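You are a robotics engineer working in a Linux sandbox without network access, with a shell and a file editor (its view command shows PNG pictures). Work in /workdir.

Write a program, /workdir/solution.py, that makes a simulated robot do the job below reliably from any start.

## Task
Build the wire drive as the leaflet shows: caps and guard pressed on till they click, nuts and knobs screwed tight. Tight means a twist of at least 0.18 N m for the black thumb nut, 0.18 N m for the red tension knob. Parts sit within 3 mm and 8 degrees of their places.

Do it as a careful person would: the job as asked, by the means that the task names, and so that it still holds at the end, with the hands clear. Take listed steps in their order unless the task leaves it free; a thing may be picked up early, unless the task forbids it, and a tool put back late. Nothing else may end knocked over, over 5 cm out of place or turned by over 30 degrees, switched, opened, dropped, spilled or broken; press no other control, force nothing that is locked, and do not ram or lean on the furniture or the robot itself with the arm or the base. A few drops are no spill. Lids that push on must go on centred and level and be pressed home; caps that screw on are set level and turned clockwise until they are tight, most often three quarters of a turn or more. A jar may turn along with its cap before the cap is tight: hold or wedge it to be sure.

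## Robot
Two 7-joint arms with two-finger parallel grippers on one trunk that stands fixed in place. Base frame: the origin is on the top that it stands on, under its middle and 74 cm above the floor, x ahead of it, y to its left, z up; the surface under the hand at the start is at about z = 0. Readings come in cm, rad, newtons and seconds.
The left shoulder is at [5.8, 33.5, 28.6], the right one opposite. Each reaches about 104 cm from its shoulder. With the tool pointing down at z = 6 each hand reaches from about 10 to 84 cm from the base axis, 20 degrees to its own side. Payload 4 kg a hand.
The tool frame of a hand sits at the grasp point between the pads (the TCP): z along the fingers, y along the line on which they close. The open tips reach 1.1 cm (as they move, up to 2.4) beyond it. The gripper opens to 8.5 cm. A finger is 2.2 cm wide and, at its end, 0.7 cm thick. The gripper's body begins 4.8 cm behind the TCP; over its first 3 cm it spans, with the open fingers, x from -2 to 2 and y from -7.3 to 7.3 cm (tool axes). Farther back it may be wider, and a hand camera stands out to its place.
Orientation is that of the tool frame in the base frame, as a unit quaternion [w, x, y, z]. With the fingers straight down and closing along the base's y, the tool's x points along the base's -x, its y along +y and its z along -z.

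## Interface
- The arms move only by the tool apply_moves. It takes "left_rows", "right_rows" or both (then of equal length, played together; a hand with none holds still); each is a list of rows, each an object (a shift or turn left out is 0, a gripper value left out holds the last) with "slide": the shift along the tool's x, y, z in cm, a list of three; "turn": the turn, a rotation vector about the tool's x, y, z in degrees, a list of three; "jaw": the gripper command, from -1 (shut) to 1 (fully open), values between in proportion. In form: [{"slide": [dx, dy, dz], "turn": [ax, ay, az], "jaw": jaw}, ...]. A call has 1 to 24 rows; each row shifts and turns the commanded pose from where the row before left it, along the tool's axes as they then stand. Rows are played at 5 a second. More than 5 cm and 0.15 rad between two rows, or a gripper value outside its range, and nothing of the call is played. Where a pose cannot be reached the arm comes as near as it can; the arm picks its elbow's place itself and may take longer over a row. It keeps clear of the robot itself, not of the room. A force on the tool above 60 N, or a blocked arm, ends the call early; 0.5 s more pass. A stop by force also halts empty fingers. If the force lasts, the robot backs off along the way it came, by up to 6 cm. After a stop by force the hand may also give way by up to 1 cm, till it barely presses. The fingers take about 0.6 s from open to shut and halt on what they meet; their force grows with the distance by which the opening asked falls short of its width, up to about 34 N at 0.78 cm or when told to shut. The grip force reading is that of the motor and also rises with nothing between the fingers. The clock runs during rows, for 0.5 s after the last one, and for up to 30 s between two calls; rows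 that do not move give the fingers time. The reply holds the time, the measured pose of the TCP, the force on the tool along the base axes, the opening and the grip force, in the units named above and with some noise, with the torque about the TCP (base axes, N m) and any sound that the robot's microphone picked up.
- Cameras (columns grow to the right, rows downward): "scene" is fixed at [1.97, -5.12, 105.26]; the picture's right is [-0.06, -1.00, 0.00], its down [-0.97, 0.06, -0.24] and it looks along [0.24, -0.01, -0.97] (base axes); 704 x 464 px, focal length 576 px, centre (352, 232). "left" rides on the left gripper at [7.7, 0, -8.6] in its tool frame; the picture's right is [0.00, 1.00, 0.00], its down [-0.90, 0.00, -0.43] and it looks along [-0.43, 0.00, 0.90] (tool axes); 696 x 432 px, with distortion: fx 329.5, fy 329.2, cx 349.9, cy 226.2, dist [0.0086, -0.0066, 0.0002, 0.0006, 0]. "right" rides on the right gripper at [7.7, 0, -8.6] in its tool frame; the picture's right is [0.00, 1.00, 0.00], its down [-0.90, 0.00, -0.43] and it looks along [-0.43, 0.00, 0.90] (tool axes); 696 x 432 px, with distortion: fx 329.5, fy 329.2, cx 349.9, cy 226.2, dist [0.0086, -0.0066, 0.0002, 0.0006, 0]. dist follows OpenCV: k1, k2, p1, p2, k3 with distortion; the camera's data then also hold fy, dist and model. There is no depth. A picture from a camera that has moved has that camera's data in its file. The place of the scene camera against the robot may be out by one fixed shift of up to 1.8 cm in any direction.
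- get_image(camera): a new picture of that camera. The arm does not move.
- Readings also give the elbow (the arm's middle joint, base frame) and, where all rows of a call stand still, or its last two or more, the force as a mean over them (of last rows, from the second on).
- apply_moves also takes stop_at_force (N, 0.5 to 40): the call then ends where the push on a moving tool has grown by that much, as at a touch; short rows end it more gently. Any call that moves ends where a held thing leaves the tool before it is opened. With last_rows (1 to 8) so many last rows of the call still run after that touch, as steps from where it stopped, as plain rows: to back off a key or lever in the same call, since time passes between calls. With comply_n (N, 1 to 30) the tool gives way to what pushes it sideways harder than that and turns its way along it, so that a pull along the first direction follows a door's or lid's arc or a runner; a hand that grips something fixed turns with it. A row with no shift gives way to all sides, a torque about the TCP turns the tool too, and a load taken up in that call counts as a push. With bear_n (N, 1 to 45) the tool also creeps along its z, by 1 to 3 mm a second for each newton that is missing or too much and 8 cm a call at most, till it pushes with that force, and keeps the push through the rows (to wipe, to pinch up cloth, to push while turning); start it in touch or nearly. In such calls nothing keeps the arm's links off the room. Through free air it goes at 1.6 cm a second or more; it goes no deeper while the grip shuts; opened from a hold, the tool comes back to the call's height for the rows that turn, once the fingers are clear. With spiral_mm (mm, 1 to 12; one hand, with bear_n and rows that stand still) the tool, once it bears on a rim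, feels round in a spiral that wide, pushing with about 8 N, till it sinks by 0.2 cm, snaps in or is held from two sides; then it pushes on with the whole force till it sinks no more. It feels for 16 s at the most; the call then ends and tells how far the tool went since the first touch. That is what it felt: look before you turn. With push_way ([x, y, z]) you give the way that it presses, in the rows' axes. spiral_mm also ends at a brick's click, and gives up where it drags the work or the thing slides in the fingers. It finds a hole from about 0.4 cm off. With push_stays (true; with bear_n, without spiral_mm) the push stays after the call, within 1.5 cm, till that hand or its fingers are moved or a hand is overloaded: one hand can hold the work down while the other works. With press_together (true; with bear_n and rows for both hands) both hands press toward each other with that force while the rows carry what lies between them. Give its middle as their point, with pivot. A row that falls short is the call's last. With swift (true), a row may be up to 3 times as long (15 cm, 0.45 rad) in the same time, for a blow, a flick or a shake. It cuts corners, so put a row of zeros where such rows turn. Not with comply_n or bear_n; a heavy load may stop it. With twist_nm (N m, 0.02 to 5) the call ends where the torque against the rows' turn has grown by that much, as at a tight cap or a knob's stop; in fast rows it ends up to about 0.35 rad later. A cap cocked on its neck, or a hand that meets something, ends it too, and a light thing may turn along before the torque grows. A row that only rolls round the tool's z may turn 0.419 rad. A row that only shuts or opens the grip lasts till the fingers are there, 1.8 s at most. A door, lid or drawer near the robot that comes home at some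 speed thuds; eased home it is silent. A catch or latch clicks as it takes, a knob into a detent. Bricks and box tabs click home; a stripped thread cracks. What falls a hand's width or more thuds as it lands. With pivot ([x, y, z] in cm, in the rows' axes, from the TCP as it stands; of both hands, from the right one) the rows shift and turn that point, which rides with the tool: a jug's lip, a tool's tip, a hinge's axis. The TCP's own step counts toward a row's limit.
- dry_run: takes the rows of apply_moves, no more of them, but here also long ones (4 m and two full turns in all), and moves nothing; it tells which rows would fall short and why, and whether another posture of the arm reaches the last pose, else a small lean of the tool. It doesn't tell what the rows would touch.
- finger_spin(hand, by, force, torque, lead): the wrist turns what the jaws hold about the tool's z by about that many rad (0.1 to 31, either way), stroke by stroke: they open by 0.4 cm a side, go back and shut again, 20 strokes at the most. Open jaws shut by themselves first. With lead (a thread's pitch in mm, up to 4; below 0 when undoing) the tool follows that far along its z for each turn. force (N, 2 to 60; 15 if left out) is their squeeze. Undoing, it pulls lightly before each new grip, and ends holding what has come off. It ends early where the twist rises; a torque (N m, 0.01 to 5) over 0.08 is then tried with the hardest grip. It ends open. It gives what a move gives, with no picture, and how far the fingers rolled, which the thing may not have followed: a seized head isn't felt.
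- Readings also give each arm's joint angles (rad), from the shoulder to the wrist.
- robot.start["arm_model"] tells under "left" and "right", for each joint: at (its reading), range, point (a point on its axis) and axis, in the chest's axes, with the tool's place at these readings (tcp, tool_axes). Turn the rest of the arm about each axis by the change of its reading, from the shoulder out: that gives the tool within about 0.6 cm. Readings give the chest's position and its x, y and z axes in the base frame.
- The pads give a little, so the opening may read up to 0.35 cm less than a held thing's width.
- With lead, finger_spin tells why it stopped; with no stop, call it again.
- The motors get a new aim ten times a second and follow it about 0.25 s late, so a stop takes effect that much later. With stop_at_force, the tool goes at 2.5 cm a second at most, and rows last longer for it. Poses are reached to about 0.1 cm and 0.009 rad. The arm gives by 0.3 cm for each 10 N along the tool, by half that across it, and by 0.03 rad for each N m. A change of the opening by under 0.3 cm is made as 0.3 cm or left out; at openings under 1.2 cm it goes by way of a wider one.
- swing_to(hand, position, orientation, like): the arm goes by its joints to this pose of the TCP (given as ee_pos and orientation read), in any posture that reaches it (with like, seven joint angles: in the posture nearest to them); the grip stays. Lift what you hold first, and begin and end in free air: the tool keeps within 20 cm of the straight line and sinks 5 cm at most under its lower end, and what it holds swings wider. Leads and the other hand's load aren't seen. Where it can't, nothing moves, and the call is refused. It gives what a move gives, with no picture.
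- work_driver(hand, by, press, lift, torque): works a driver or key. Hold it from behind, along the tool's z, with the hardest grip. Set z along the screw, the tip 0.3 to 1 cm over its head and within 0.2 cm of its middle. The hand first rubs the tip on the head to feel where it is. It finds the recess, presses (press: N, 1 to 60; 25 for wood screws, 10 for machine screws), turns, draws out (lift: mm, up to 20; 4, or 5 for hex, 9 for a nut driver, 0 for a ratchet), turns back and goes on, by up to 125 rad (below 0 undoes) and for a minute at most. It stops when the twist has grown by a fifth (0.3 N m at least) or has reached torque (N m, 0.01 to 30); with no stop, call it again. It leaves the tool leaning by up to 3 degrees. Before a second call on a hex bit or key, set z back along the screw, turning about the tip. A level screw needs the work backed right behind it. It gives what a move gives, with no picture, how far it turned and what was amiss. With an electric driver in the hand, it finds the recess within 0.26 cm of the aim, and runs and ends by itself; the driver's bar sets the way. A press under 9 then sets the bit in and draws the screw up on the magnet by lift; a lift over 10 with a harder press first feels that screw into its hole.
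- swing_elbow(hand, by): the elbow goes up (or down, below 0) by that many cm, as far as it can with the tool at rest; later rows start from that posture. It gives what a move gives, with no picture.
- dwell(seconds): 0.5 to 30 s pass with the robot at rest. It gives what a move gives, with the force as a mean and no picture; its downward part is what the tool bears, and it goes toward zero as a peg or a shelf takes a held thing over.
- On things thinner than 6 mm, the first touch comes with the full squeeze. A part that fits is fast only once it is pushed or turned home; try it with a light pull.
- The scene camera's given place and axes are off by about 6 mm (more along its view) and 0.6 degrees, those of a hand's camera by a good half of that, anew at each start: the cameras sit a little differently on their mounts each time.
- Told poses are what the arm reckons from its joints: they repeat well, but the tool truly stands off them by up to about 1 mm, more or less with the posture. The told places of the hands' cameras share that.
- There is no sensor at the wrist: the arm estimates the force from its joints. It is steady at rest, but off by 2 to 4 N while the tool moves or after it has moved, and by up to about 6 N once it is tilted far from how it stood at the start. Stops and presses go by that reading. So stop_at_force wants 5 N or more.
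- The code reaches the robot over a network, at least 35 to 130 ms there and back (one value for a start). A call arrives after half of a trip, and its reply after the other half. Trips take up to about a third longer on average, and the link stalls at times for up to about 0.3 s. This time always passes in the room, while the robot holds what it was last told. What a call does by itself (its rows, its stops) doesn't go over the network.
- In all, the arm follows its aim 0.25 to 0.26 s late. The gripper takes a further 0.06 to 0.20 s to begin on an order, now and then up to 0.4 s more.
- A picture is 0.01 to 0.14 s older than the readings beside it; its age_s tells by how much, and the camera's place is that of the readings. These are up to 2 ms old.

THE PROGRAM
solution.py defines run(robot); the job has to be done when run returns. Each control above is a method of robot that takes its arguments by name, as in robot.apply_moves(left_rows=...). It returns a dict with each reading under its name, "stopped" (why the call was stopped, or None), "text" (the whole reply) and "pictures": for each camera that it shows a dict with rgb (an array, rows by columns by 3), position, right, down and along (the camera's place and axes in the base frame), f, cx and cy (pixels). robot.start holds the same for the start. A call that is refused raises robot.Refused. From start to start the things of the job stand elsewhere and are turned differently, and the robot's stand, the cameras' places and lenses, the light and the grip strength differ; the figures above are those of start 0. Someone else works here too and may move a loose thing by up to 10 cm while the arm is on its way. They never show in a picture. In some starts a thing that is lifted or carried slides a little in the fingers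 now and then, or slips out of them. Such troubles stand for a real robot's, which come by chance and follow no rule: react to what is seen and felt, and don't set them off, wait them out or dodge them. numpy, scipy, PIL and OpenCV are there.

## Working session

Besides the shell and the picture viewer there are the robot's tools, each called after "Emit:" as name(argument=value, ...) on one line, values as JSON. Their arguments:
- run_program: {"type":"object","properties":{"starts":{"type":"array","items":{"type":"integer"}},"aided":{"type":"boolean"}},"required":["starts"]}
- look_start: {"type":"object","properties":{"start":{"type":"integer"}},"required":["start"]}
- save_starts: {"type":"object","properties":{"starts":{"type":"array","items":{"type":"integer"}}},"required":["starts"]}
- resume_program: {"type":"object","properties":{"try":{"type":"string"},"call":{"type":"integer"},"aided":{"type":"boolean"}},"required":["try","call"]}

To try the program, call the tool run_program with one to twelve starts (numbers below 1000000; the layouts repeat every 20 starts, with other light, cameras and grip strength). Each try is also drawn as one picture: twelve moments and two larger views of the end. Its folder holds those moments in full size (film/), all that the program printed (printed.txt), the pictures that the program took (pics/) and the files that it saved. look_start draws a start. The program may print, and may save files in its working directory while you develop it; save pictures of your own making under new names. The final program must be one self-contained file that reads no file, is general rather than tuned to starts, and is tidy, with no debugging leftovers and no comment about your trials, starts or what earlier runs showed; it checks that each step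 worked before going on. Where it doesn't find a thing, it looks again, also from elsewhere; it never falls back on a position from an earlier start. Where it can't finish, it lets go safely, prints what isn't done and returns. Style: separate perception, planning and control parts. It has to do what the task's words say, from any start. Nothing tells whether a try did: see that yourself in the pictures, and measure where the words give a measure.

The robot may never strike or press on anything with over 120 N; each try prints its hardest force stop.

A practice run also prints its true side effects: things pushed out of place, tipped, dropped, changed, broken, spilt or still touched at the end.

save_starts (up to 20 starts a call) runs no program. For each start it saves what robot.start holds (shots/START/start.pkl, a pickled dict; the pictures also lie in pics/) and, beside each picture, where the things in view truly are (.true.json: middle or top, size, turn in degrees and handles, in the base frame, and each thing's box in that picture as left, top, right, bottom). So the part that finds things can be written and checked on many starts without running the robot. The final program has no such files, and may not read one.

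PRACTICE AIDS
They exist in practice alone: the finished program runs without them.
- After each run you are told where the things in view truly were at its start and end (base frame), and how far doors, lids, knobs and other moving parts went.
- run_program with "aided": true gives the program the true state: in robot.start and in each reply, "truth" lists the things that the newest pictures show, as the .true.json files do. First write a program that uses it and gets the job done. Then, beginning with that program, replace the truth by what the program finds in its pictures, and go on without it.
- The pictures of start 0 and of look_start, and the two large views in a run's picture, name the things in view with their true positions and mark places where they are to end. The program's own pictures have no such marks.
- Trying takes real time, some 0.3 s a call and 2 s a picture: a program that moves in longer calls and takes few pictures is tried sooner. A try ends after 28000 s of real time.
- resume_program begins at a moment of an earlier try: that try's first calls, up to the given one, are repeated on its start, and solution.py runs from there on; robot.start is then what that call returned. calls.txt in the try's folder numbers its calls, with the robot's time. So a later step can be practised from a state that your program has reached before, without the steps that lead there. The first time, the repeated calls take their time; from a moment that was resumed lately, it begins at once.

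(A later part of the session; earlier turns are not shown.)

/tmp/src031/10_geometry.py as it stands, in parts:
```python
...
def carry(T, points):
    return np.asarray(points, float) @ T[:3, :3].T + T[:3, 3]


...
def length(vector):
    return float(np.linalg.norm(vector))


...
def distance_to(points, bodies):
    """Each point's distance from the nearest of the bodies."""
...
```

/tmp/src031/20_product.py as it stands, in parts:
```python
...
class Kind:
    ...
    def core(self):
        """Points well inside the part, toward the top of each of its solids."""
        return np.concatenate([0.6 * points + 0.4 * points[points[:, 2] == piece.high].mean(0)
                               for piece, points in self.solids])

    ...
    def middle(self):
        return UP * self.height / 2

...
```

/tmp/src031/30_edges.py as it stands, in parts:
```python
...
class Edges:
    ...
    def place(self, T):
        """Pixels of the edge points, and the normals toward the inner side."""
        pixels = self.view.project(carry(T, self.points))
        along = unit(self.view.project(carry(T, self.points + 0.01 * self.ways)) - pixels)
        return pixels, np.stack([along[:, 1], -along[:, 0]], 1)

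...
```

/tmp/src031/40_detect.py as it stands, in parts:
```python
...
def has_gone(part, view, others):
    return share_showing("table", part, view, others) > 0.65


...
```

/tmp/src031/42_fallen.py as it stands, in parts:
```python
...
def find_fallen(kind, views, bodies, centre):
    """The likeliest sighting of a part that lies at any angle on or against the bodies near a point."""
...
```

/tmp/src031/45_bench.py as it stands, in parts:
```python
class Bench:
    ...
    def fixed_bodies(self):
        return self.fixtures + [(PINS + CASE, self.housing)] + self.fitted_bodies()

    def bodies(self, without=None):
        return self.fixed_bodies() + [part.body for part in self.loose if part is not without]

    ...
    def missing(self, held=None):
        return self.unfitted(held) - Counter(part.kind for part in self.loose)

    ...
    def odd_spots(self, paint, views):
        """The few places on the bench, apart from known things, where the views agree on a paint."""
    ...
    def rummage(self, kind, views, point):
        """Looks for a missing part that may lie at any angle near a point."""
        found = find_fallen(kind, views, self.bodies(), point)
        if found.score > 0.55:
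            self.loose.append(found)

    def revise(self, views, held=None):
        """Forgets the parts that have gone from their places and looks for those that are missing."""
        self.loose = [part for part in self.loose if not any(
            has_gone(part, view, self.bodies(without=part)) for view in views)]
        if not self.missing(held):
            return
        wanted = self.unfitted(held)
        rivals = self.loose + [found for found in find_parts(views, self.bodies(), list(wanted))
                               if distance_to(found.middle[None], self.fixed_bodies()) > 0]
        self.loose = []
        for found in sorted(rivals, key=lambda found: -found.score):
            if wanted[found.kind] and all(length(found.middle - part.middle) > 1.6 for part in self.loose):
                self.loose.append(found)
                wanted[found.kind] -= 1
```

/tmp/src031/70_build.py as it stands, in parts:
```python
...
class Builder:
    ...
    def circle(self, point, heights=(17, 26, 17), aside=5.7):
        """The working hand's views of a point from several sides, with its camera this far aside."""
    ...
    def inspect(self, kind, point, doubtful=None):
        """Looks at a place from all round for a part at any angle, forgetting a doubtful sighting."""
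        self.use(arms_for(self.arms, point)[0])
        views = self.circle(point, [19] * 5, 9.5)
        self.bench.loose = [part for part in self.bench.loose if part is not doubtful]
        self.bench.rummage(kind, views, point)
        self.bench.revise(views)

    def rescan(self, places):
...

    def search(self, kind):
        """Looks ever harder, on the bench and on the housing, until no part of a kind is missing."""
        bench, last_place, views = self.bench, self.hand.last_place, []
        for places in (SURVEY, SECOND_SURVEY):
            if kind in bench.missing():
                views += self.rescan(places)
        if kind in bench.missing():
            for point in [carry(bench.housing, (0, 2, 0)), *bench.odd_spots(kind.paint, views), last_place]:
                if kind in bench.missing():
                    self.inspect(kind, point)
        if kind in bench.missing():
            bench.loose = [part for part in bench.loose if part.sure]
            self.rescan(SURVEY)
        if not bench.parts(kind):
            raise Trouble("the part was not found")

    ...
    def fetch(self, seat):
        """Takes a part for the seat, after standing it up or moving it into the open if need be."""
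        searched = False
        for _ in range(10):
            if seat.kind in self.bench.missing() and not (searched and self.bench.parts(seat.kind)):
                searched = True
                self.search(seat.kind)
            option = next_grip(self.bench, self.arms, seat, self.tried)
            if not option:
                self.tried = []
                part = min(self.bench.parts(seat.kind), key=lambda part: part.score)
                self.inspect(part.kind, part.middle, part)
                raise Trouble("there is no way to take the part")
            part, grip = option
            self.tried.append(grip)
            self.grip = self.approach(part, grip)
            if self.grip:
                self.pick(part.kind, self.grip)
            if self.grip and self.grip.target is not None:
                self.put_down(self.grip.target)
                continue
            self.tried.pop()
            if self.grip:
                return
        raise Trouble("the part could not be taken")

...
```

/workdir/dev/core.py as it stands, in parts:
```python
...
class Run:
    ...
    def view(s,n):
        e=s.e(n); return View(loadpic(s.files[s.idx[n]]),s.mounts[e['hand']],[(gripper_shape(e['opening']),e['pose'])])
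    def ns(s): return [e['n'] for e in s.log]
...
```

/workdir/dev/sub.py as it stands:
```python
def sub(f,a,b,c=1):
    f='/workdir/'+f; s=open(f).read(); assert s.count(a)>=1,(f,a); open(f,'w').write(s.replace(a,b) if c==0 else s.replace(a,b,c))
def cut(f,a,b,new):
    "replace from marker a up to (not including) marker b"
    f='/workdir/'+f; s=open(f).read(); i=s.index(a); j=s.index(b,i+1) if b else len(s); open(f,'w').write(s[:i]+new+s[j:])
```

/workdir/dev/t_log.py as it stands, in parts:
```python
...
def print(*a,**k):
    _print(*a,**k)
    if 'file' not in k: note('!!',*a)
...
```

```bash
cd /workdir; for s in 60 61 63 66 67 69 71; do echo "=== $s"; grep -n "!!" runs/031_start$s/trace.txt | grep -v "practice\|slipped\|is built" | head -8; done; echo; for s in 60 63 67 69; do n=$(grep -n "did not close" runs/031_start$s/trace.txt | head -1 | cut -d: -f1); echo "--- $s"; sed -n "$((n-12)),$((n+4))p" runs/031_start$s/trace.txt | cut -c1-190; done
```

```text
=== 60
193:!! pressure arm: the fingers did not close on the part
651:!! axle cap: the part does not show clearly
=== 61
788:!! axle cap: the fingers did not get down to the part
809:!! axle cap: the left hand did not arrive
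=== 63
100:!! white wire guide: the fingers did not close on the part
547:!! grooved feed roll: the part does not show clearly
=== 66
1460:!! black thumb nut: the part was not found
1568:!! black thumb nut: the part was not found
=== 67
117:!! small gear: the fingers did not close on the part
1233:!! red tension knob: the part could not be taken
1439:!! red tension knob: the part could not be taken
1645:!! red tension knob: the part could not be taken
=== 69
381:!! large gear: the fingers did not close on the part
=== 71
460:!! axle cap: the part does not show clearly
532:!! axle cap: there is no way to take the part

--- 60
 #117 picture left
  housing [ 0.02 -0.06  0.01] -0.05
  onseat [ 0.   -0.01  0.22] tilt 1.1 0.66 TRUE-d [-0.01  0.08 -0.21] tilt 0
== 6 pressure arm cpu 19
  grip ('pressure arm [ 34.8  -33.     1.52] 0.92', 'right', 'direct', 'open 2.6', 'lean 0')
 #118 230s apply l 18  [44.11 46.05 33.97] h-0 w4.84 F [-0.4, -0.8, -0.2] J0.2,1.4,0.4 
 #119 233s apply r 9  [ 34.79 -33.04  10.46] h-41 w2.65 F [-0.8, -0.9, 0.1] J-0.0,0.5,-0.7 
 #120 picture right
  seen pressure arm [ 34.78 -32.98   1.52] 0.94 [-0.02  0.02 -0.  ] TRUE-d [0.02 0.08 0.08] tilt 0
 #121 237s apply r 14 {'stop_at_force': 8} [ 34.86 -33.02   4.  ] h-40 w2.65 F [-0.3, -1.6, -0.5] J0.0,0.3,-0.7 
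 #122 238s apply r 1  [ 34.85 -33.02   3.99] h-40 w0.00 F [-0.4, -1.6, -0.5] J0.0,0.3,-0.7 
 #123 239s apply r 1  [ 34.85 -33.02   3.98] h-40 w2.60 F [-0.4, -1.6, -0.4] J0.0,0.3,-0.7 
!! pressure arm: the fingers did not close on the part
- recover
 #124 240s apply r 2  [ 34.84 -32.99  10.54] h-40 w2.60 F [0.5, -1.9, 0.0] J0.0,0.5,-0.7 
 #125 243s apply r 8  [ 34.38 -31.05  22.05] h-80 w8.53 F [0.2, -0.4, 0.5] J0.1,1.0,-1.4 
 #126 picture right
--- 63
  grip ('white wire guide*76 [34.96 38.44  1.32] 0.63', 'left', 'shift', 'open 3.2', 'lean -30')
 #65 132s apply l 7  [34.77 32.9  11.55] h-92 w3.24 F [-0.5, 1.2, -3.0] J-0.1,0.9,0.5 
 #66 picture left
  seen white wire guide*90 [34.91 38.52  0.8 ] 0.95 [-0.05  0.08 -0.52] TRUE-d [-0.11 -0.02  0.  ] tilt 90
  grip ('white wire guide*90 [34.91 38.52  0.8 ] 1.00', 'left', 'shift', 'open 3.2', 'lean -40')
 #67 138s apply l 24  [35.45 44.99 11.5 ] h79 w3.24 F [-2.5, -1.6, 0.3] J0.4,1.4,-0.2 
 #68 139s apply l 2  [35.42 45.47 11.03] h86 w3.24 F [-1.1, -0.1, 1.2] J0.4,1.3,-0.2 
 #69 picture left
  seen white wire guide*90 [34.84 38.41  0.8 ] 0.99 [-0.07 -0.11  0.  ] TRUE-d [-0.04  0.09 -0.  ] tilt 90
 #70 144s apply l 19 {'stop_at_force': 8} [35.05 41.2   2.95] h86 w3.24 F [-2.8, 0.3, 1.8] J0.3,1.1,-0.0 
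 #71 145s apply l 1  [35.06 41.19  2.94] h86 w0.00 F [-2.7, 0.2, 1.8] J0.3,1.1,-0.0 
 #72 147s apply l 1  [35.06 41.19  2.94] h86 w3.21 F [-2.8, 0.3, 1.8] J0.3,1.1,-0.0 
!! white wire guide: the fingers did not close on the part
- recover
 #73 148s apply l 3  [35.23 45.36 11.13] h87 w3.21 F [-3.5, 0.2, -0.3] J0.4,1.3,-0.2 
 #74 151s apply l 8  [34.65 34.38 22.1 ] h87 w8.53 F [-2.0, 2.1, -1.3] J0.5,1.0,-1.4 
 #75 picture left
--- 67
  housing [ 0.03  0.01 -0.1 ] -0.03
  onseat [ 0.01 -0.    0.09] tilt 1.1 0.88 TRUE-d [ 0.08  0.01 -0.01] tilt 0
== 3 small gear cpu 15
  grip ('small gear [ 12.89 -13.12   0.56] 0.64', 'right', 'shift', 'open 4.8', 'lean -10')
 #73 141s apply l 18  [44.31 46.   33.86] h-0 w2.08 F [0.1, 0.7, 0.0] J-0.5,1.4,0.2 
 #74 142s apply l 1  [43.97 45.93 33.94] h-0 w2.08 F [0.4, 1.0, 0.3] J-0.5,1.4,0.2 
 #75 146s apply r 15  [ 14.12 -12.39   9.83] h30 w4.80 F [1.4, 0.4, 0.9] J-0.6,0.6,-0.8 
 #76 picture right
  seen small gear [ 13.01 -13.12   0.56] 0.68 [ 0.11 -0.   -0.  ] TRUE-d [-0.01  0.02  0.04] tilt 0
 #77 150s apply r 15 {'stop_at_force': 8} [ 13.32 -12.91   2.56] h30 w4.80 F [1.0, 0.4, 0.7] J-0.4,0.3,-1.0 
 #78 151s apply r 1  [ 13.32 -12.92   2.57] h30 w0.00 F [0.8, 0.2, 0.2] J-0.4,0.3,-1.0 
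 #79 152s apply r 1  [ 13.39 -12.91   2.56] h30 w4.84 F [0.7, 0.8, -0.1] J-0.4,0.3,-1.0 
!! small gear: the fingers did not close on the part
- recover
 #80 153s apply r 2  [ 14.34 -12.31   9.84] h30 w4.84 F [2.0, 0.6, -0.1] J-0.7,0.6,-0.9 
 #81 155s apply r 8  [ 10.97 -12.79  21.91] h-9 w8.53 F [1.0, -0.6, -1.7] J-0.7,1.0,-1.3 
 #82 picture right
--- 69
 #271 556s apply l 13  [33.13 -0.85 26.  ] h-51 w8.53 F [-0.6, 0.3, -1.2] J0.7,1.2,0.2 
 #272 picture left
 #273 559s apply l 13  [35.7  -0.8  22.02] h-131 w8.53 F [-1.1, -0.4, 0.5] J0.4,1.1,1.6 
 #274 picture left
  revise gone: [] new: ['large gear [38.42  4.58  0.56] 0.78'] missing []
  grip ('large gear [38.42  4.58  0.56] 0.78', 'left', 'direct', 'open 6.0', 'lean 0')
 #275 564s apply l 14  [38.46  4.67  9.08] h-45 w6.04 F [-0.9, -0.4, -1.7] J0.6,0.8,0.6 
 #276 picture left
  seen large gear [38.4   4.6   0.56] 0.75 [-0.02  0.02 -0.  ] TRUE-d [-0.1  -0.    0.04] tilt 180
 #277 568s apply l 13 {'stop_at_force': 8} [38.43  4.55  2.65] h-45 w6.04 F [0.5, 0.4, -0.3] J0.5,0.6,0.7 
 #278 570s apply l 1  [38.43  4.55  2.65] h-45 w0.00 F [0.4, 0.4, -0.5] J0.5,0.6,0.7 
 #279 571s apply l 1  [38.42  4.55  2.64] h-45 w6.04 F [0.3, 0.5, -0.5] J0.5,0.6,0.7 
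!! large gear: the fingers did not close on the part
- recover
 #280 572s apply l 2  [38.45  4.59  9.18] h-45 w6.01 F [-1.0, 0.3, -0.9] J0.7,0.8,0.6 
 #281 575s apply l 14  [36.81  3.3  21.95] h39 w8.53 F [0.0, 0.6, -2.8] J1.2,1.2,-0.9 
 #282 picture left
```

```bash
cd /workdir; sed -n 768,825p runs/031_start61/trace.txt | cut -c1-170 | grep -v "picture"; echo ======66; sed -n 1330,1640p runs/031_start66/trace.txt | cut -c1-200 | grep -v "^ #"; echo =====71; sed -n 425,580p runs/031_start71/trace.txt | cut -c1-200 | grep -v "^ #"
```

```text
 #530 1056s apply l 1  [ 13.8  -11.14   2.77] h-75 w1.64 F [-1.2, -0.6, 1.5] J-0.2,0.6,-0.3 
 #531 1059s apply l 9  [ 23.45 -10.46  12.24] h-41 w1.64 F [-1.7, 0.4, 1.0] J-0.1,0.9,-0.5 
 #532 1060s apply l 4  [31.1  -9.86 12.19] h-13 w2.84 F [-1.1, 0.6, 0.2] J0.1,0.9,-0.8 
DROP axle cap [ 3.88 -0.53  7.78]
!! axle cap: let go for practice
- recover
 #533 1061s apply l 2  [31.1  -9.84 18.74] h-14 w2.84 F [-1.4, -0.4, 0.8] J0.1,1.1,-0.8 
 #534 1064s apply l 7  [ 29.31 -10.56  21.98] h20 w8.52 F [-2.5, 1.6, 0.4] J0.2,1.2,-1.3 
 #536 1067s apply l 13  [30.15 -8.14 26.04] h-60 w8.52 F [-2.3, -0.8, 0.5] J-0.1,1.3,-0.0 
 #538 1070s apply l 13  [32.6  -8.53 21.88] h-140 w8.52 F [-1.1, 1.1, 1.2] J-0.4,1.2,1.2 
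  revise gone: [] new: ['axle cap*180 [ 23.27 -10.43   0.6 ] 0.46'] missing []
  grip ('axle cap*180 [ 23.27 -10.43   0.6 ] 0.46', 'left', 'shift', 'open 2.7', 'lean 55')
 #540 1102s apply l 24  [ 17.88 -13.67  25.72] h23 w2.64 F [-1.3, -0.9, -0.6] J0.1,1.6,-2.2 
 #541 1103s apply l 5  [ 17.33 -13.93  10.44] h30 w2.64 F [-2.3, -0.6, 0.5] J0.1,1.6,-2.5 
  seen axle cap*180 [ 23.37 -10.39   0.6 ] 0.99 [0.1  0.04 0.  ] TRUE-d [-0.07 -0.01 -0.  ] tilt 180
 #543 1109s apply l 20 {'stop_at_force': 8} [ 20.8  -11.89   4.39] h30 w2.64 F [-1.5, -1.5, 0.6] J-0.9,1.9,-2.9 left hand out of reach, approached as far as the arm can: 
!! axle cap: the fingers did not get down to the part
- recover
 #544 1111s apply l 3  [ 16.11 -14.55  12.3 ] h30 w2.64 F [-1.8, -1.2, -1.6] J-0.6,1.9,-2.7 
 #545 1113s apply l 5  [ 16.24 -14.64  33.91] h30 w2.64 F [-1.0, -0.1, 0.0] J0.0,2.0,-2.2 
 #546 1121s swing l  {'position': [44.0, 46.0, 34.0], 'orientation': [np.float64(0.0), np.float64(1.0), np.float64(0.0), np.float64(0.0)], 'like': [0, 0.2, 0, 1.5, 0, 1.4
 #547 1126s apply l 18  [ 21.25 -10.63  22.01] h12 w8.52 F [-1.3, 0.4, 0.1] J-0.5,1.1,-1.7 
 #549 1130s apply l 13  [22.56 -8.49 25.96] h-68 w8.52 F [-0.9, -0.2, -0.2] J-0.9,1.3,-0.4 
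 #551 1133s apply l 13  [24.99 -9.29 21.98] h-148 w8.52 F [-2.3, -0.5, 1.2] J-1.2,1.3,0.8 
  revise gone: [] new: ['axle cap*180 [ 23.39 -10.44   0.6 ] 0.43'] missing []
  grip ('axle cap*180 [ 23.39 -10.44   0.6 ] 0.43', 'left', 'shift', 'open 3.3', 'lean 55')
 #553 1165s apply l 3  [24.98 -9.3  33.98] h-148 w8.52 F [-0.4, -0.1, 0.7] J-1.2,1.6,0.9 
 #554 1169s swing l  {'position': [44.0, 46.0, 34.0], 'orientation': [np.float64(0.0), np.float64(1.0), np.float64(0.0), np.float64(0.0)], 'like': [0, 0.2, 0, 1.5, 0, 1.4
 #555 1174s apply l 21  [20.04 -2.57 26.75] h-0 w3.32 F [-1.0, 0.9, -0.2] J-1.8,0.9,-1.5 left hand out of reach, approached as far as the arm can: row 15 (row 15: the arm
 #556 1174s apply l 5  [20.06 -2.5  26.81] h-0 w3.32 F [-1.0, 1.4, 0.0] J-1.8,0.9,-1.5 left hand out of reach, approached as far as the arm can: row 1 (row 1: the arm wou
 #557 1176s apply l 2  [20.08 -2.5  34.03] h-0 w3.32 F [-0.5, 0.3, -0.8] J-1.7,1.1,-1.5 
 #558 1182s swing l  {'position': [44.0, 46.0, 34.0], 'orientation': [np.float64(0.0), np.float64(1.0), np.float64(0.0), np.float64(0.0)], 'like': [0, 0.2, 0, 1.5, 0, 1.4
 #559 1189s apply l 21  [20.   -2.57 26.89] h-0 w3.32 F [-0.5, 0.8, -0.3] J-0.7,1.5,-2.4 left hand out of reach, approached as far as the arm can: row 15 (row 15: the arm
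 #560 1190s apply l 5  [20.   -2.58 26.89] h-0 w3.32 F [-0.5, 0.8, -0.5] J-0.7,1.5,-2.4 left hand out of reach, approached as far as the arm can: row 1 (row 1: the arm wo
!! axle cap: the left hand did not arrive
- recover
  grip ('axle cap*180 [ 23.39 -10.44   0.6 ] 0.43', 'right', 'shift', 'open 2.7', 'lean -35')
 #561 1220s apply l 2  [20.   -2.65 34.01] h-0 w3.32 F [-0.6, 0.4, -1.5] J-0.7,1.6,-2.2 
 #562 1228s swing l  {'position': [44.0, 46.0, 34.0], 'orientation': [np.float64(0.0), np.float64(1.0), np.float64(0.0), np.float64(0.0)], 'like': [0, 0.2, 0, 1.5, 0, 1.4
 #563 1230s apply l 3  [43.93 46.02 33.96] h-0 w3.32 F [-1.2, -0.4, 0.1] J-0.0,1.4,0.3 
 #564 1235s apply r 21  [19.94 -7.06 11.04] h135 w2.68 F [2.1, -0.8, 0.3] J-0.4,1.1,0.2 
  seen axle cap*180 [ 23.29 -10.44   0.6 ] 0.97 [-0.1  0.   0. ] TRUE-d [ 0.01  0.04 -0.  ] tilt 180
 #566 1239s apply r 18 {'stop_at_force': 8} [22.63 -9.65  2.83] h135 w2.68 F [1.1, -0.3, 2.2] J-0.3,0.9,0.1 
 #567 1240s apply r 1  [22.62 -9.66  2.94] h135 w1.68 F [1.7, -0.4, 2.1] J-0.3,0.9,0.1 
- put_down
 #568 1245s apply r 18  [ 45.29 -21.82   7.26] h124 w1.68 F [1.0, 0.9, 2.1] J-0.9,1.1,2.1 
  held [-0.12 -0.   -0.  ] [-0. -0.  0.] 0.79 TRUE-d [-0.04 -0.01  0.18] tilt 99
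 #570 1246s apply r 2  [ 45.2  -21.72   4.31] h124 w1.68 F [1.6, 1.9, 1.4] J-0.8,1.1,2.1 
 #571 1249s apply r 9 {'stop_at_force': 5} [ 45.17 -21.64   2.54] h124 w1.68 F [1.1, 1.2, 1.8] J-0.8,1.1,2.1 
======66
- put_down
  held [-0.14  0.04 -0.  ] [-0. -0.  0.] 0.90 TRUE-d [-0.02  0.08 -0.03] tilt 0
    part at [-23.     5.44  -4.36]
  grip ('black thumb nut [31.99 11.97  1.5 ] 1.00', 'left', 'direct', 'open 4.1', 'lean 0')
  seen black thumb nut [31.98 11.91  1.5 ] 0.97 [-0.01 -0.06  0.  ] TRUE-d [ 0.02  0.09 -0.  ] tilt 0
DROP black thumb nut [ 3.63 -0.61 10.93]
!! black thumb nut: let go for practice
- recover
  truth [([7.6, -0.8, 1.5], 180)]
  housing [-0.02 -0.03 -0.02] -0.05
  onseat [0.   0.   0.84] tilt 1.6 0.32 TRUE-d [-0.26 -3.9  -3.2 ] tilt 180
  truth [([7.5, -0.8, 1.5], 180)]
  truth [([7.5, -0.8, 1.5], 180)]
  fallen black thumb nut*171 [ 25.73 -18.5    6.01] 0.45 askew [ 7.42 -0.89  1.63] TRUE-d [ 0.07 -0.1  -0.11] tilt 180
  truth [([7.5, -0.8, 1.5], 180)]
  fallen black thumb nut*169 [-1.68 -3.85 10.66] 0.24 askew [ -7.29 -28.27   6.28] TRUE-d [ 27.48 -14.75  -4.76] tilt 180
  truth [([7.5, -0.8, 1.5], 180)]
  fallen black thumb nut*166 [ 25.68 -18.41   6.02] 0.44 askew [ 7.34 -0.94  1.65] TRUE-d [ 0.12 -0.19 -0.12] tilt 180
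  truth [([7.5, -0.8, 1.5], 180)]
  revise gone: [] new: ['red tension knob*79 [ 21.11 -28.94   1.1 ] 0.64', 'red tension knob*79 [ 22.2  -50.14   1.1 ] 0.63'] missing ['black thumb nut']
  truth [([7.5, -0.8, 1.5], 180)]
!! black thumb nut: the part was not found
- recover
  truth [([7.5, -0.8, 1.5], 180)]
  housing [-0.07  0.01  0.04] -0.01
  onseat [-0.   -0.    0.23] tilt 0.8 0.20 TRUE-d [-0.13 -3.95 -2.62] tilt 180
  truth [([7.5, -0.7, 1.5], 180)]
  truth [([7.5, -0.7, 1.5], 180)]
  fallen black thumb nut*87 [ 27.84 -17.94   8.34] 0.17 askew [6.88 1.29 3.93] TRUE-d [-2.04 -0.66 -2.44] tilt 180
  truth [([7.5, -0.7, 1.5], 180)]
  fallen black thumb nut*137 [-4.21  4.24 11.31] 0.26 askew [-15.37 -30.71   6.89] TRUE-d [ 30.01 -22.84  -5.41] tilt 180
  truth [([7.5, -0.7, 1.5], 180)]
  fallen black thumb nut*160 [ 25.57 -18.33   6.13] 0.40 askew [ 7.26 -0.98  1.72] TRUE-d [ 0.23 -0.27 -0.23] tilt 180
  truth [([7.5, -0.7, 1.5], 180)]
  revise gone: [] new: ['red tension knob*79 [ 22.22 -50.1    1.1 ] 0.65', 'red tension knob*79 [ 21.13 -28.91   1.1 ] 0.63'] missing ['black thumb nut']
  truth [([7.5, -0.7, 1.5], 180)]
!! black thumb nut: the part was not found
- recover
  truth [([7.5, -0.7, 1.5], 180)]
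  housing [ 0.03  0.   -0.03] 0.03
  onseat [-0.   -0.    0.64] tilt 0.6 0.20 TRUE-d [-0.18 -3.95 -3.01] tilt 180
  truth [([7.5, -0.8, 1.5], 180)]
  truth [([7.5, -0.8, 1.5], 180)]
  fallen black thumb nut*177 [ 25.74 -18.72   5.9 ] 0.64 askew [ 7.65 -0.84  1.52] TRUE-d [ 0.06  0.12 -0.  ] tilt 180
  grip ('black thumb nut*177 [ 25.74 -18.72   5.9 ] 0.64', 'right', 'shift', 'open 3.1', 'lean 0')
  seen black thumb nut*177 [ 25.73 -18.77   5.9 ] 0.70 [-0.02 -0.05  0.  ] TRUE-d [ 0.07  0.17 -0.  ] tilt 180
- put_down
  held [ 0.   -0.08  0.77] [0. 0. 0.] 0.43 TRUE-d [0.07 0.17 0.04] tilt 178
    part at [20.9  13.32 -1.36]
=====71
  grip ('axle cap*180 [50.93 -8.62  0.6 ] 1.00', 'left', 'shift', 'open 2.3', 'lean 55')
  seen axle cap*180 [50.94 -8.62  0.6 ] 0.99 [ 0.01 -0.    0.  ] TRUE-d [-0.14  0.02 -0.  ] tilt 180
- put_down
  held [-0.1   0.03 -0.  ] [ 0. -0.  0.] 0.70 TRUE-d [0.03 0.08 0.05] tilt 90
    part at [-8.56 12.5  -3.2 ]
  grip ('axle cap*90 [43.98 11.97  0.83] 1.00', 'left', 'shift', 'open 2.7', 'lean -30')
  seen axle cap [44.18 12.81  0.6 ] 0.85 [ 0.2   0.84 -0.23] TRUE-d [-0.18 -0.51  0.3 ] tilt 90
  grip ('axle cap [44.18 12.81  0.6 ] 1.00', 'left', 'direct', 'open 3.3', 'lean 0')
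  seen axle cap*90 [44.05 12.28  0.83] 0.86 [-0.12 -0.53  0.23] TRUE-d [-0.05  0.02  0.07] tilt 90
  fallen axle cap*90 [44.1  12.31  0.83] 0.86 plain [-8.31 12.47 -3.54] TRUE-d [-0.1  -0.01  0.07] tilt 90
!! axle cap: the part does not show clearly
- recover
  grip ('axle cap*90 [44.1  12.31  0.83] 0.86', 'left', 'shift', 'open 2.7', 'lean -30')
  seen axle cap*90 [44.11 12.36  0.83] 0.95 [0.01 0.06 0.  ] TRUE-d [-0.11 -0.06  0.07] tilt 90
- put_down
  held [-0.01 -0.05 -0.  ] [0. 0. 0.] 0.87 TRUE-d [-0.02  0.06  0.08] tilt 16
    part at [-16.13   8.55  -4.14]
  grip ('axle cap [40.05 19.98  0.6 ] 1.00', 'left', 'direct', 'open 3.3', 'lean 0')
  seen axle cap [39.91 20.22  0.6 ] 0.82 [-0.14  0.25  0.  ] TRUE-d [-0.01 -0.02 -0.  ] tilt 0
DROP axle cap [-5.24  5.41  7.8 ]
!! axle cap: let go for practice
- recover
  truth [([-7.2, 6.3, -3.5], 90)]
  housing [-0.04  0.04  0.02] -0.10
  onseat [-0.01  0.   -0.06] tilt 1.3 0.00 TRUE-d [ 3.12 10.8  -6.49] tilt 90
  revise gone: [] new: ['axle cap [38.01 10.9   0.6 ] 0.55'] missing []
  grip ('axle cap [38.01 10.9   0.6 ] 0.55', 'left', 'shift', 'open 2.3', 'lean -5')
  seen axle cap [37.62 11.27  0.6 ] 0.66 [-0.4   0.37  0.  ] TRUE-d [ 0.28 -0.07  0.3 ] tilt 90
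  grip None
  fallen axle cap*90 [37.94 11.22  0.83] 0.79 plain [-7.21  6.33 -3.56] TRUE-d [-0.04 -0.02  0.07] tilt 90
!! axle cap: there is no way to take the part
- recover
  grip ('axle cap*90 [37.94 11.22  0.83] 0.79', 'left', 'shift', 'open 2.7', 'lean -20')
  seen axle cap*90 [37.84 11.24  0.83] 0.96 [-0.09  0.02  0.  ] TRUE-d [ 0.06 -0.04  0.07] tilt 90
- put_down
  held [-0.07 -0.04 -0.  ] [-0.  0. -0.] 0.89 TRUE-d [0.03 0.1  0.11] tilt 16
    part at [-16.06   8.53  -4.3 ]
  grip ('axle cap [40.02 19.94  0.6 ] 1.00', 'left', 'direct', 'open 3.3', 'lean 0')
  seen axle cap [40.1  20.05  0.6 ] 0.81 [0.08 0.11 0.  ] TRUE-d [-0.1   0.05 -0.  ] tilt 0
- insert
  held [-0.02 -0.02 -0.  ] [-0. -0. -0.] 0.83 TRUE-d [-0.06 -0.03  0.03] tilt 0
  housing [ 0.02  0.   -0.  ] -0.04
    part at [3.61 3.17 2.56]
  housing [ 0.   -0.02  0.01] -0.04
  onseat [0.01 0.   0.04] tilt 0.1 0.88 TRUE-d [-0.    0.02  0.12] tilt 0
- press
  housing [ 0.01 -0.    0.03] 0.01
  onseat [-0.   -0.   -0.05] tilt 0.8 0.86 TRUE-d [-0.02  0.01  0.07] tilt 0
== 15 black thumb nut cpu 137
  grip ('black thumb nut [54.12 33.92  1.5 ] 0.64', 'left', 'direct', 'open 4.1', 'lean 0')
```

```bash
cd /workdir; cat > /tmp/e1.py <<'EOF'
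exec(open('/workdir/dev/sub.py').read())
sub('src/45_bench.py','''        """Looks for a missing part that may lie at any angle near a point."""
        found = find_fallen(kind, views, self.bodies(), point)
        if found.score > 0.55:
            self.loose.append(found)
''','''        """Looks for a part that may lie at any angle near a point; returns the likeliest sighting."""
        found = find_fallen(kind, views, self.bodies(), point)
        if found.score > 0.55:
            self.loose.append(found)
        return found

    def is_refuted(self, part, views):
        """Whether a part is inside a fixed body, or a view shows bare bench in its place."""
        return (distance_to(part.middle[None], self.fixed_bodies()) < 0
                or any(has_gone(part, view, self.bodies(without=part)) for view in views))
''')
sub('src/45_bench.py','''        self.loose = [part for part in self.loose if not any(
            has_gone(part, view, self.bodies(without=part)) for view in views)]
''','''        self.loose = [part for part in self.loose if not self.is_refuted(part, views)]
''')
sub('src/45_bench.py','''                               if distance_to(found.middle[None], self.fixed_bodies()) > 0]''','''                               if not self.is_refuted(found, views)]''')
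sub('src/70_build.py','''        self.bench.rummage(kind, views, point)
        self.bench.revise(views)
''','''        found = self.bench.rummage(kind, views, point)
        self.bench.revise(views)
        if kind in self.bench.missing() and found.score > 0.3 and length((found.middle - point)[:2]) > 3:
            self.bench.rummage(kind, self.circle(found.middle, [19] * 5, 9.5), found.middle)
''')
sub('src/70_build.py','''    def search(self, kind):
        """Looks ever harder, on the bench and on the housing, until no part of a kind is missing."""
        bench, last_place, views = self.bench, self.hand.last_place, []
''','''    def search(self, kind, misled):
        """Looks ever harder, on the bench and on the housing, until no part of a kind is missing.

        A part on the housing can show as if it were on the bench behind, so the
        housing comes first where the last search has misled.
        """
        bench, last_place, views = self.bench, self.hand.last_place, []
        housing = carry(bench.housing, (0, 2, 0))
        if misled:
            self.inspect(kind, housing)
''')
sub('src/70_build.py','''[carry(bench.housing, (0, 2, 0)), *bench.odd_spots(kind.paint, views), last_place]''','''[housing, *bench.odd_spots(kind.paint, views), last_place]''')
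sub('src/70_build.py','''                searched = True
                self.search(seat.kind)
''','''                self.search(seat.kind, searched)
                searched = True
''')
EOF
python3 /tmp/e1.py; cat dev/t_log.py | head -120; cat dev/t_drop.py; cat dev/x8.py
```

```text
# ---- dev trace
import pickle,time,os
KINDS=list(dict.fromkeys(seat.kind for seat in SEATS))
np.set_printoptions(precision=2,suppress=True,linewidth=200)
_T=open('trace.txt','w'); _N=[0]; _B=[None]; _PICS=[]; _t0=time.process_time()
def note(*a): print(*a,file=_T,flush=True)
_print=print
def print(*a,**k):
    _print(*a,**k)
    if 'file' not in k: note('!!',*a)
_call=Link.call
def _logged(self,name,**k):
    _N[0]+=1; b=_B[0]
    r=_call(self,name,**k)
    h=next((h for h in b.hands if h.name==(k.get('hand') or k.get('camera')) or h.name+'_rows' in k),b.hand)
    t=r['text']; extra=' '.join(l for l in t.split('\n') if l.startswith(('heard','stopped','fingers rolled')) or 'out of reach' in l)
    extra=extra.replace('the force on the tool changed by as much as was asked','FORCE').split('; the commanded pose')[0][:200]
    opts={a:v for a,v in k.items() if not a.endswith('rows') and a not in('hand','camera')}
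    note(' #%d %.0fs %s %s'%(_N[0],r['clock'],name[:5],h.name[0]),len(k.get(h.name+'_rows',[])) or '',opts or '',h.pose[:3,3],'h%.0f w%.2f'%(np.degrees(heading_of(h.pose)),h.opening),'F',h.reading('contact_force'),'J%.1f,%.1f,%.1f'%tuple(h.reading('joint angles')[k] for k in (2,5,6)),extra)
    return r
Link.call=_logged
_TR=[None]
def _pic(self,camera):
    _N[0]+=1; b=_B[0]; B=b.bench; h=next(h for h in b.hands if h.name==camera)
    r=self.robot.get_image(camera=camera); _TR[0]=r.get('truth'); note(' #%d picture'%_N[0],camera)
    _PICS.append(dict(n=_N[0],hand=h.name,pose=h.pose,opening=h.opening,mount=h.mount,housing=B.housing,fitted=len(B.fitted),load=h.load and (KINDS.index(h.load.kind),h.load.pose),
        loose=[(KINDS.index(p.kind),p.pose,p.score) for p in B.loose],truth=r.get('truth'),bare=np.packbits(B.map.bare),paper=np.packbits(B.map.paper)))
    pickle.dump(_PICS,open('pics.pkl','wb'))
    return r['pictures'][camera]
Link.picture=_pic
_init=Builder.__init__
def _i(self,robot): _B[0]=self; _init(self,robot); pickle.dump({k:v for k,v in robot.start.items() if k!='pictures'},open('start.pkl','wb'))
Builder.__init__=_i
def _wrap(owner,name,after=None,before=None):
    f=owner[name] if isinstance(owner,dict) else getattr(owner,name)
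    def g(*a,**k):
        s=before and before(*a,**k)
        r=f(*a,**k)
        if after: after(r,s,*a,**k)
        return r
    owner.__setitem__(name,g) if isinstance(owner,dict) else setattr(owner,name,g)
def _truth(kind,point):
    tr=_TR[0] or []
    tr=tr.get('things',[]) if isinstance(tr,dict) else tr
    c=[t for t in tr if t['name']==kind.name and 'centre' in t]
    if not c: return ''
    t=min(c,key=lambda t:length(np.array(t['centre'])-point)); return 'TRUE-d %s tilt %s'%(np.array(t['centre'])-point,t.get('tilt'))
def _d(p): return '%s%s %s %.2f'%(p.kind.name,'*%.0f'%np.degrees(tilt_of(p.pose)) if tilt_of(p.pose)>.1 else '',p.middle,p.score)
G=globals()
_build=Builder.build
def _bld(self):
    try: _build(self)
    except Exception as e:
        if not isinstance(e,Trouble):
            import traceback; note(traceback.format_exc())
        raise
Builder.build=_bld
_wrap(Builder,'install',before=lambda s,seat:note('== %d %s cpu %.0f'%(SEATS.index(seat),seat.kind.name,time.process_time()-_t0)))
for _n in ('recover','put_down','press','screw','insert'): _wrap(Builder,_n,before=(lambda n:lambda *a:note('-',n))(_n))
_wrap(G,'find_fallen',lambda r,s,*a:note('  fallen',_d(r),'askew' if r.is_askew else 'plain',carry(inverse(_B[0].bench.housing),r.middle),_truth(r.kind,r.middle)))
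_wrap(G,'examine',lambda r,s,p,*a:note('  seen',_d(r),r.middle-p.middle,_truth(r.kind,r.middle)))
_wrap(G,'refine_held',lambda r,s,l,v,tool:note('  held',r.middle-l.middle,np.degrees(rotation_vector(r.pose[:3,:3]@l.pose[:3,:3].T)),'%.2f'%r.score,_truth(r.kind,carry(tool,r.middle))))
_wrap(Builder,'sight_housing',lambda r,s,b,*a:note('  housing',(b.bench.housing-s)[:3,3],'%.2f'%np.degrees(wrapped(yaw_of(b.bench.housing)-yaw_of(s)))),lambda b,*a:b.bench.housing)
_wrap(G,'find_on_seat',lambda r,s,seat,v,H,o:note('  onseat',(inverse(seat.pose_on(H))@r.pose)[:3,3],'tilt %.1f'%np.degrees(tilt_of(r.pose)),'%.2f'%r.score,_truth(r.kind,r.middle)))
_wrap(G,'next_grip',lambda r,s,*a:note('  grip',r and (_d(r[0]),r[1].arm.name,'direct' if r[1].target is None else 'shift','open %.1f'%r[1].opening,'lean %.0f'%np.degrees(np.arctan2(r[1].tool[2,0],-r[1].tool[2,2])))))
def _rev(r,s,B,*a):
    gone=[p for p in s if p not in B.loose]; new=[p for p in B.loose if p not in s]
    if gone or new: note('  revise gone:',[_d(p) for p in gone],'new:',[_d(p) for p in new],'missing',[k.name for k in B.missing(*a[1:])])
_wrap(Bench,'revise',_rev,lambda B,*a:list(B.loose))
def _cr(r,s,h,*a,**k):
    b=_B[0]
    if h.load and b.bench.housing is not None: note('    part at',carry(inverse(b.bench.housing)@h.pose,h.load.pose[:3,3]))
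_wrap(Hand,'creep',_cr); _wrap(Hand,'feel_for_hole',_cr)

# ---- dev: practise the recovery by letting parts go over the housing
_rng=[None]; _done=set()
_ins=Builder.insert
def _dropping(self,seat):
    if _rng[0] is None:
        _rng[0]=np.random.default_rng(int(1e3*abs(self.link.robot.start['left_ee_pos'][0])+77)); _rng.append(_rng[0].integers(0,16)); note('drops from',_rng[1])
    rng=_rng[0]; k=SEATS.index(seat); hand=self.hand; B=self.bench
    if k<_rng[1] or k in _done: return _ins(self,seat)
    _done.add(k)
    goal=seat.pose_on(B.housing,HOVER)@turn_on_seat(seat,B.housing,hand.arm,hand.load)@inverse(hand.load.pose)
    way=transit(B,hand.arm,hand.aim,goal,hand.opening,hand.load)
    poses=hand.route(way); over=[i for i,T in enumerate(poses[:-1]) if (np.abs(carry(inverse(B.housing),T[:3,3])[:2])<(11,7)).all()]
    i=rng.choice(over or [len(poses)-2]); w=hand.opening
    hand.play(hand.rows_through(poses[:max(i-3,1)]))
    a=hand.rows_through(poses[max(i-3,1):max(i-1,1)]); b=hand.rows_through(poses[max(i-1,1):i+1]) or [{}]; b[0]['jaw']=jaw_for(w+1.2)
    hand.load=None; hand.play(a+b); hand.last_place=hand.pose[:3,3]
    note('DROP',seat.kind.name,carry(inverse(B.housing),hand.pose[:3,3]))
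    raise Trouble('let go for practice')
Builder.insert=_dropping
def _ri(r,s,B,*a):
    k=SEATS[len(B.fitted)].kind if len(B.fitted)<19 else None; tr=_TR[0] or []
    if k and B.housing is not None and k in B.missing(*a[1:]): note('  truth',[(carry(inverse(B.housing),t['centre']).round(1).tolist(),t.get('tilt')) for t in tr if t['name']==k.name and 'centre' in t])
_wrap(Bench,'revise',_ri)
exec(open('/workdir/dev/core.py').read())
import time
np.set_printoptions(precision=2,suppress=True)
def truth(s):
    seen={}
    for f in glob.glob('/workdir/shots/%d/pics/*.true.json'%(s%20)):
        t=json.load(open(f))
        for x in (t if isinstance(t,list) else t['things']):
            if 'centre' in x: seen[(x['name'],tuple(x['centre']))]=x
    return list(seen.values())
for r in sorted(sum([glob.glob('runs/'+a+'*') for a in sys.argv[1:]],[])):
    R=Run(r[5:]); ns=[n for n in R.ns() if R.e(n)['housing'] is None]; views=[R.view(n) for n in ns]
    B=Bench(R.start); B.housing=next(x['housing'] for x in R.log if x['housing'] is not None); t=time.time(); B.chart(views)
    L=B.fixtures[-1][1]; g=B.map.leaflet()
    print(r[5:],'leaflet',L[:2,3],(g-L)[:2,3],'%.1f'%np.degrees(np.arctan2(-L[0,1],L[1,1])),'missing',[k.name for k in B.missing()],'%.0fs'%(time.time()-t))
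    for p in B.loose:
        fallen=tilt_of(p.pose)>.1
        if p.score<.55 or fallen!=(p.kind is KNOB): print('    ',p.kind.name,p.middle,round(np.degrees(tilt_of(p.pose))),round(p.score,2))
    for x in truth(int(r.split('start')[1])):
        d=min([length(p.middle[:2]-x['centre'][:2]) for p in B.loose if p.kind.name==x['name']]+[99])
        if d>.4: print('    OFF',x['name'],x['centre'],round(d,2))
```

```bash
cd /workdir; export OMP_NUM_THREADS=1 OPENBLAS_NUM_THREADS=1; cat > /tmp/e2.py <<'EOF'
exec(open('/workdir/dev/sub.py').read())
sub('src/45_bench.py','''        """Whether a part is inside a fixed body, or a view shows bare bench in its place."""
        return (distance_to(part.middle[None], self.fixed_bodies()) < 0
                or any(has_gone(part, view, self.bodies(without=part)) for view in views))
''','''        """Whether a view shows bare bench in the part's place."""
        return any(has_gone(part, view, self.bodies(without=part)) for view in views)
''')
sub('src/45_bench.py','''                               if not self.is_refuted(found, views)]''','''                               if distance_to(found.middle[None], self.fixed_bodies()) > 0
                               and not self.is_refuted(found, views)]''')
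EOF
python3 /tmp/e2.py
cat > dev/g1.py <<'EOF'
exec(open('/workdir/dev/core.py').read())
for run,first in (('031_start64',906),('031_start68',None)):
    R=Run(run); ns=R.ns()
    if first is None:
        t=open(R.d+'/trace.txt').read().split('\n'); i=next(k for k,l in enumerate(t) if 'new: [\'white wire guide [26.58' in l)
        ns8=[int(l.split()[0][1:]) for l in t[:i] if 'picture' in l][-8:]
    else: ns8=[n for n in ns if n>=first][:8]
    B=R.bench(ns8[0]); print(run,ns8,[k.name for k in B.missing()]); n0=list(B.loose)
    B.revise([R.view(n) for n in ns8]); print([(p.kind.name,p.middle,p.score) for p in B.loose if p not in n0],[k.name for k in B.missing()])
EOF
python3 dev/g1.py; (timeout 560 python3 dev/x8.py 031_start6 025_start3 2>&1 | tail -70)
```

```text
031_start64 [906, 907, 909, 910, 912, 913, 915, 916] ['red tension knob']
[] ['red tension knob']
031_start68 [57, 58, 60, 61, 63, 64, 66, 67] ['white wire guide']
[] ['white wire guide']
025_start30 leaflet [ 54.74 -12.82] [ 0.26 -0.18] 1.9 missing [] 8s
025_start31 leaflet [51.78 -4.9 ] [0.22 0.9 ] -0.3 missing [] 8s
025_start32 leaflet [55.54 14.7 ] [0.46 0.3 ] -1.5 missing [] 10s
     black thumb nut [30.84 59.77  1.5 ] 0 0.53
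025_start33 leaflet [ 51.55 -15.81] [0.45 0.81] 0.2 missing [] 10s
     black thumb nut [49.97 10.56  1.5 ] 0 0.49
025_start38 leaflet [54.1  -8.84] [0.9  0.84] 0.7 missing [] 9s
031_start60 leaflet [ 55.01 -10.34] [0.99 0.34] 0.3 missing [] 8s
031_start61 leaflet [53.16 -4.1 ] [0.84 0.1 ] -0.6 missing [] 10s
031_start62 leaflet [54.68  5.5 ] [0.32 0.5 ] -3.5 missing [] 8s
031_start63 leaflet [ 55.65 -17.67] [0.35 0.67] -0.2 missing [] 7s
     blue wire guide [16.91 34.6   2.  ] 0 0.49
031_start64 leaflet [54.08 -9.65] [ 0.92 -0.35] -0.4 missing [] 9s
031_start65 leaflet [ 53.31 -13.54] [ 0.69 -0.46] 3.4 missing [] 9s
     black thumb nut [10.85  4.77  1.5 ] 0 0.53
031_start66 leaflet [ 49.58 -11.6 ] [ 0.42 -0.4 ] 0.4 missing [] 9s
     pressure arm [ 15.45 -43.22   1.08] 115 0.6
    OFF pressure arm [15.5, -42.5, 1.6] 0.72
031_start67 leaflet [53.49 -6.24] [0.51 0.24] -1.4 missing [] 8s
031_start68 leaflet [51.93  6.54] [0.07 0.46] -0.9 missing [] 8s
031_start69 leaflet [ 50.3  -11.54] [0.7  0.54] -1.0 missing [] 11s
```

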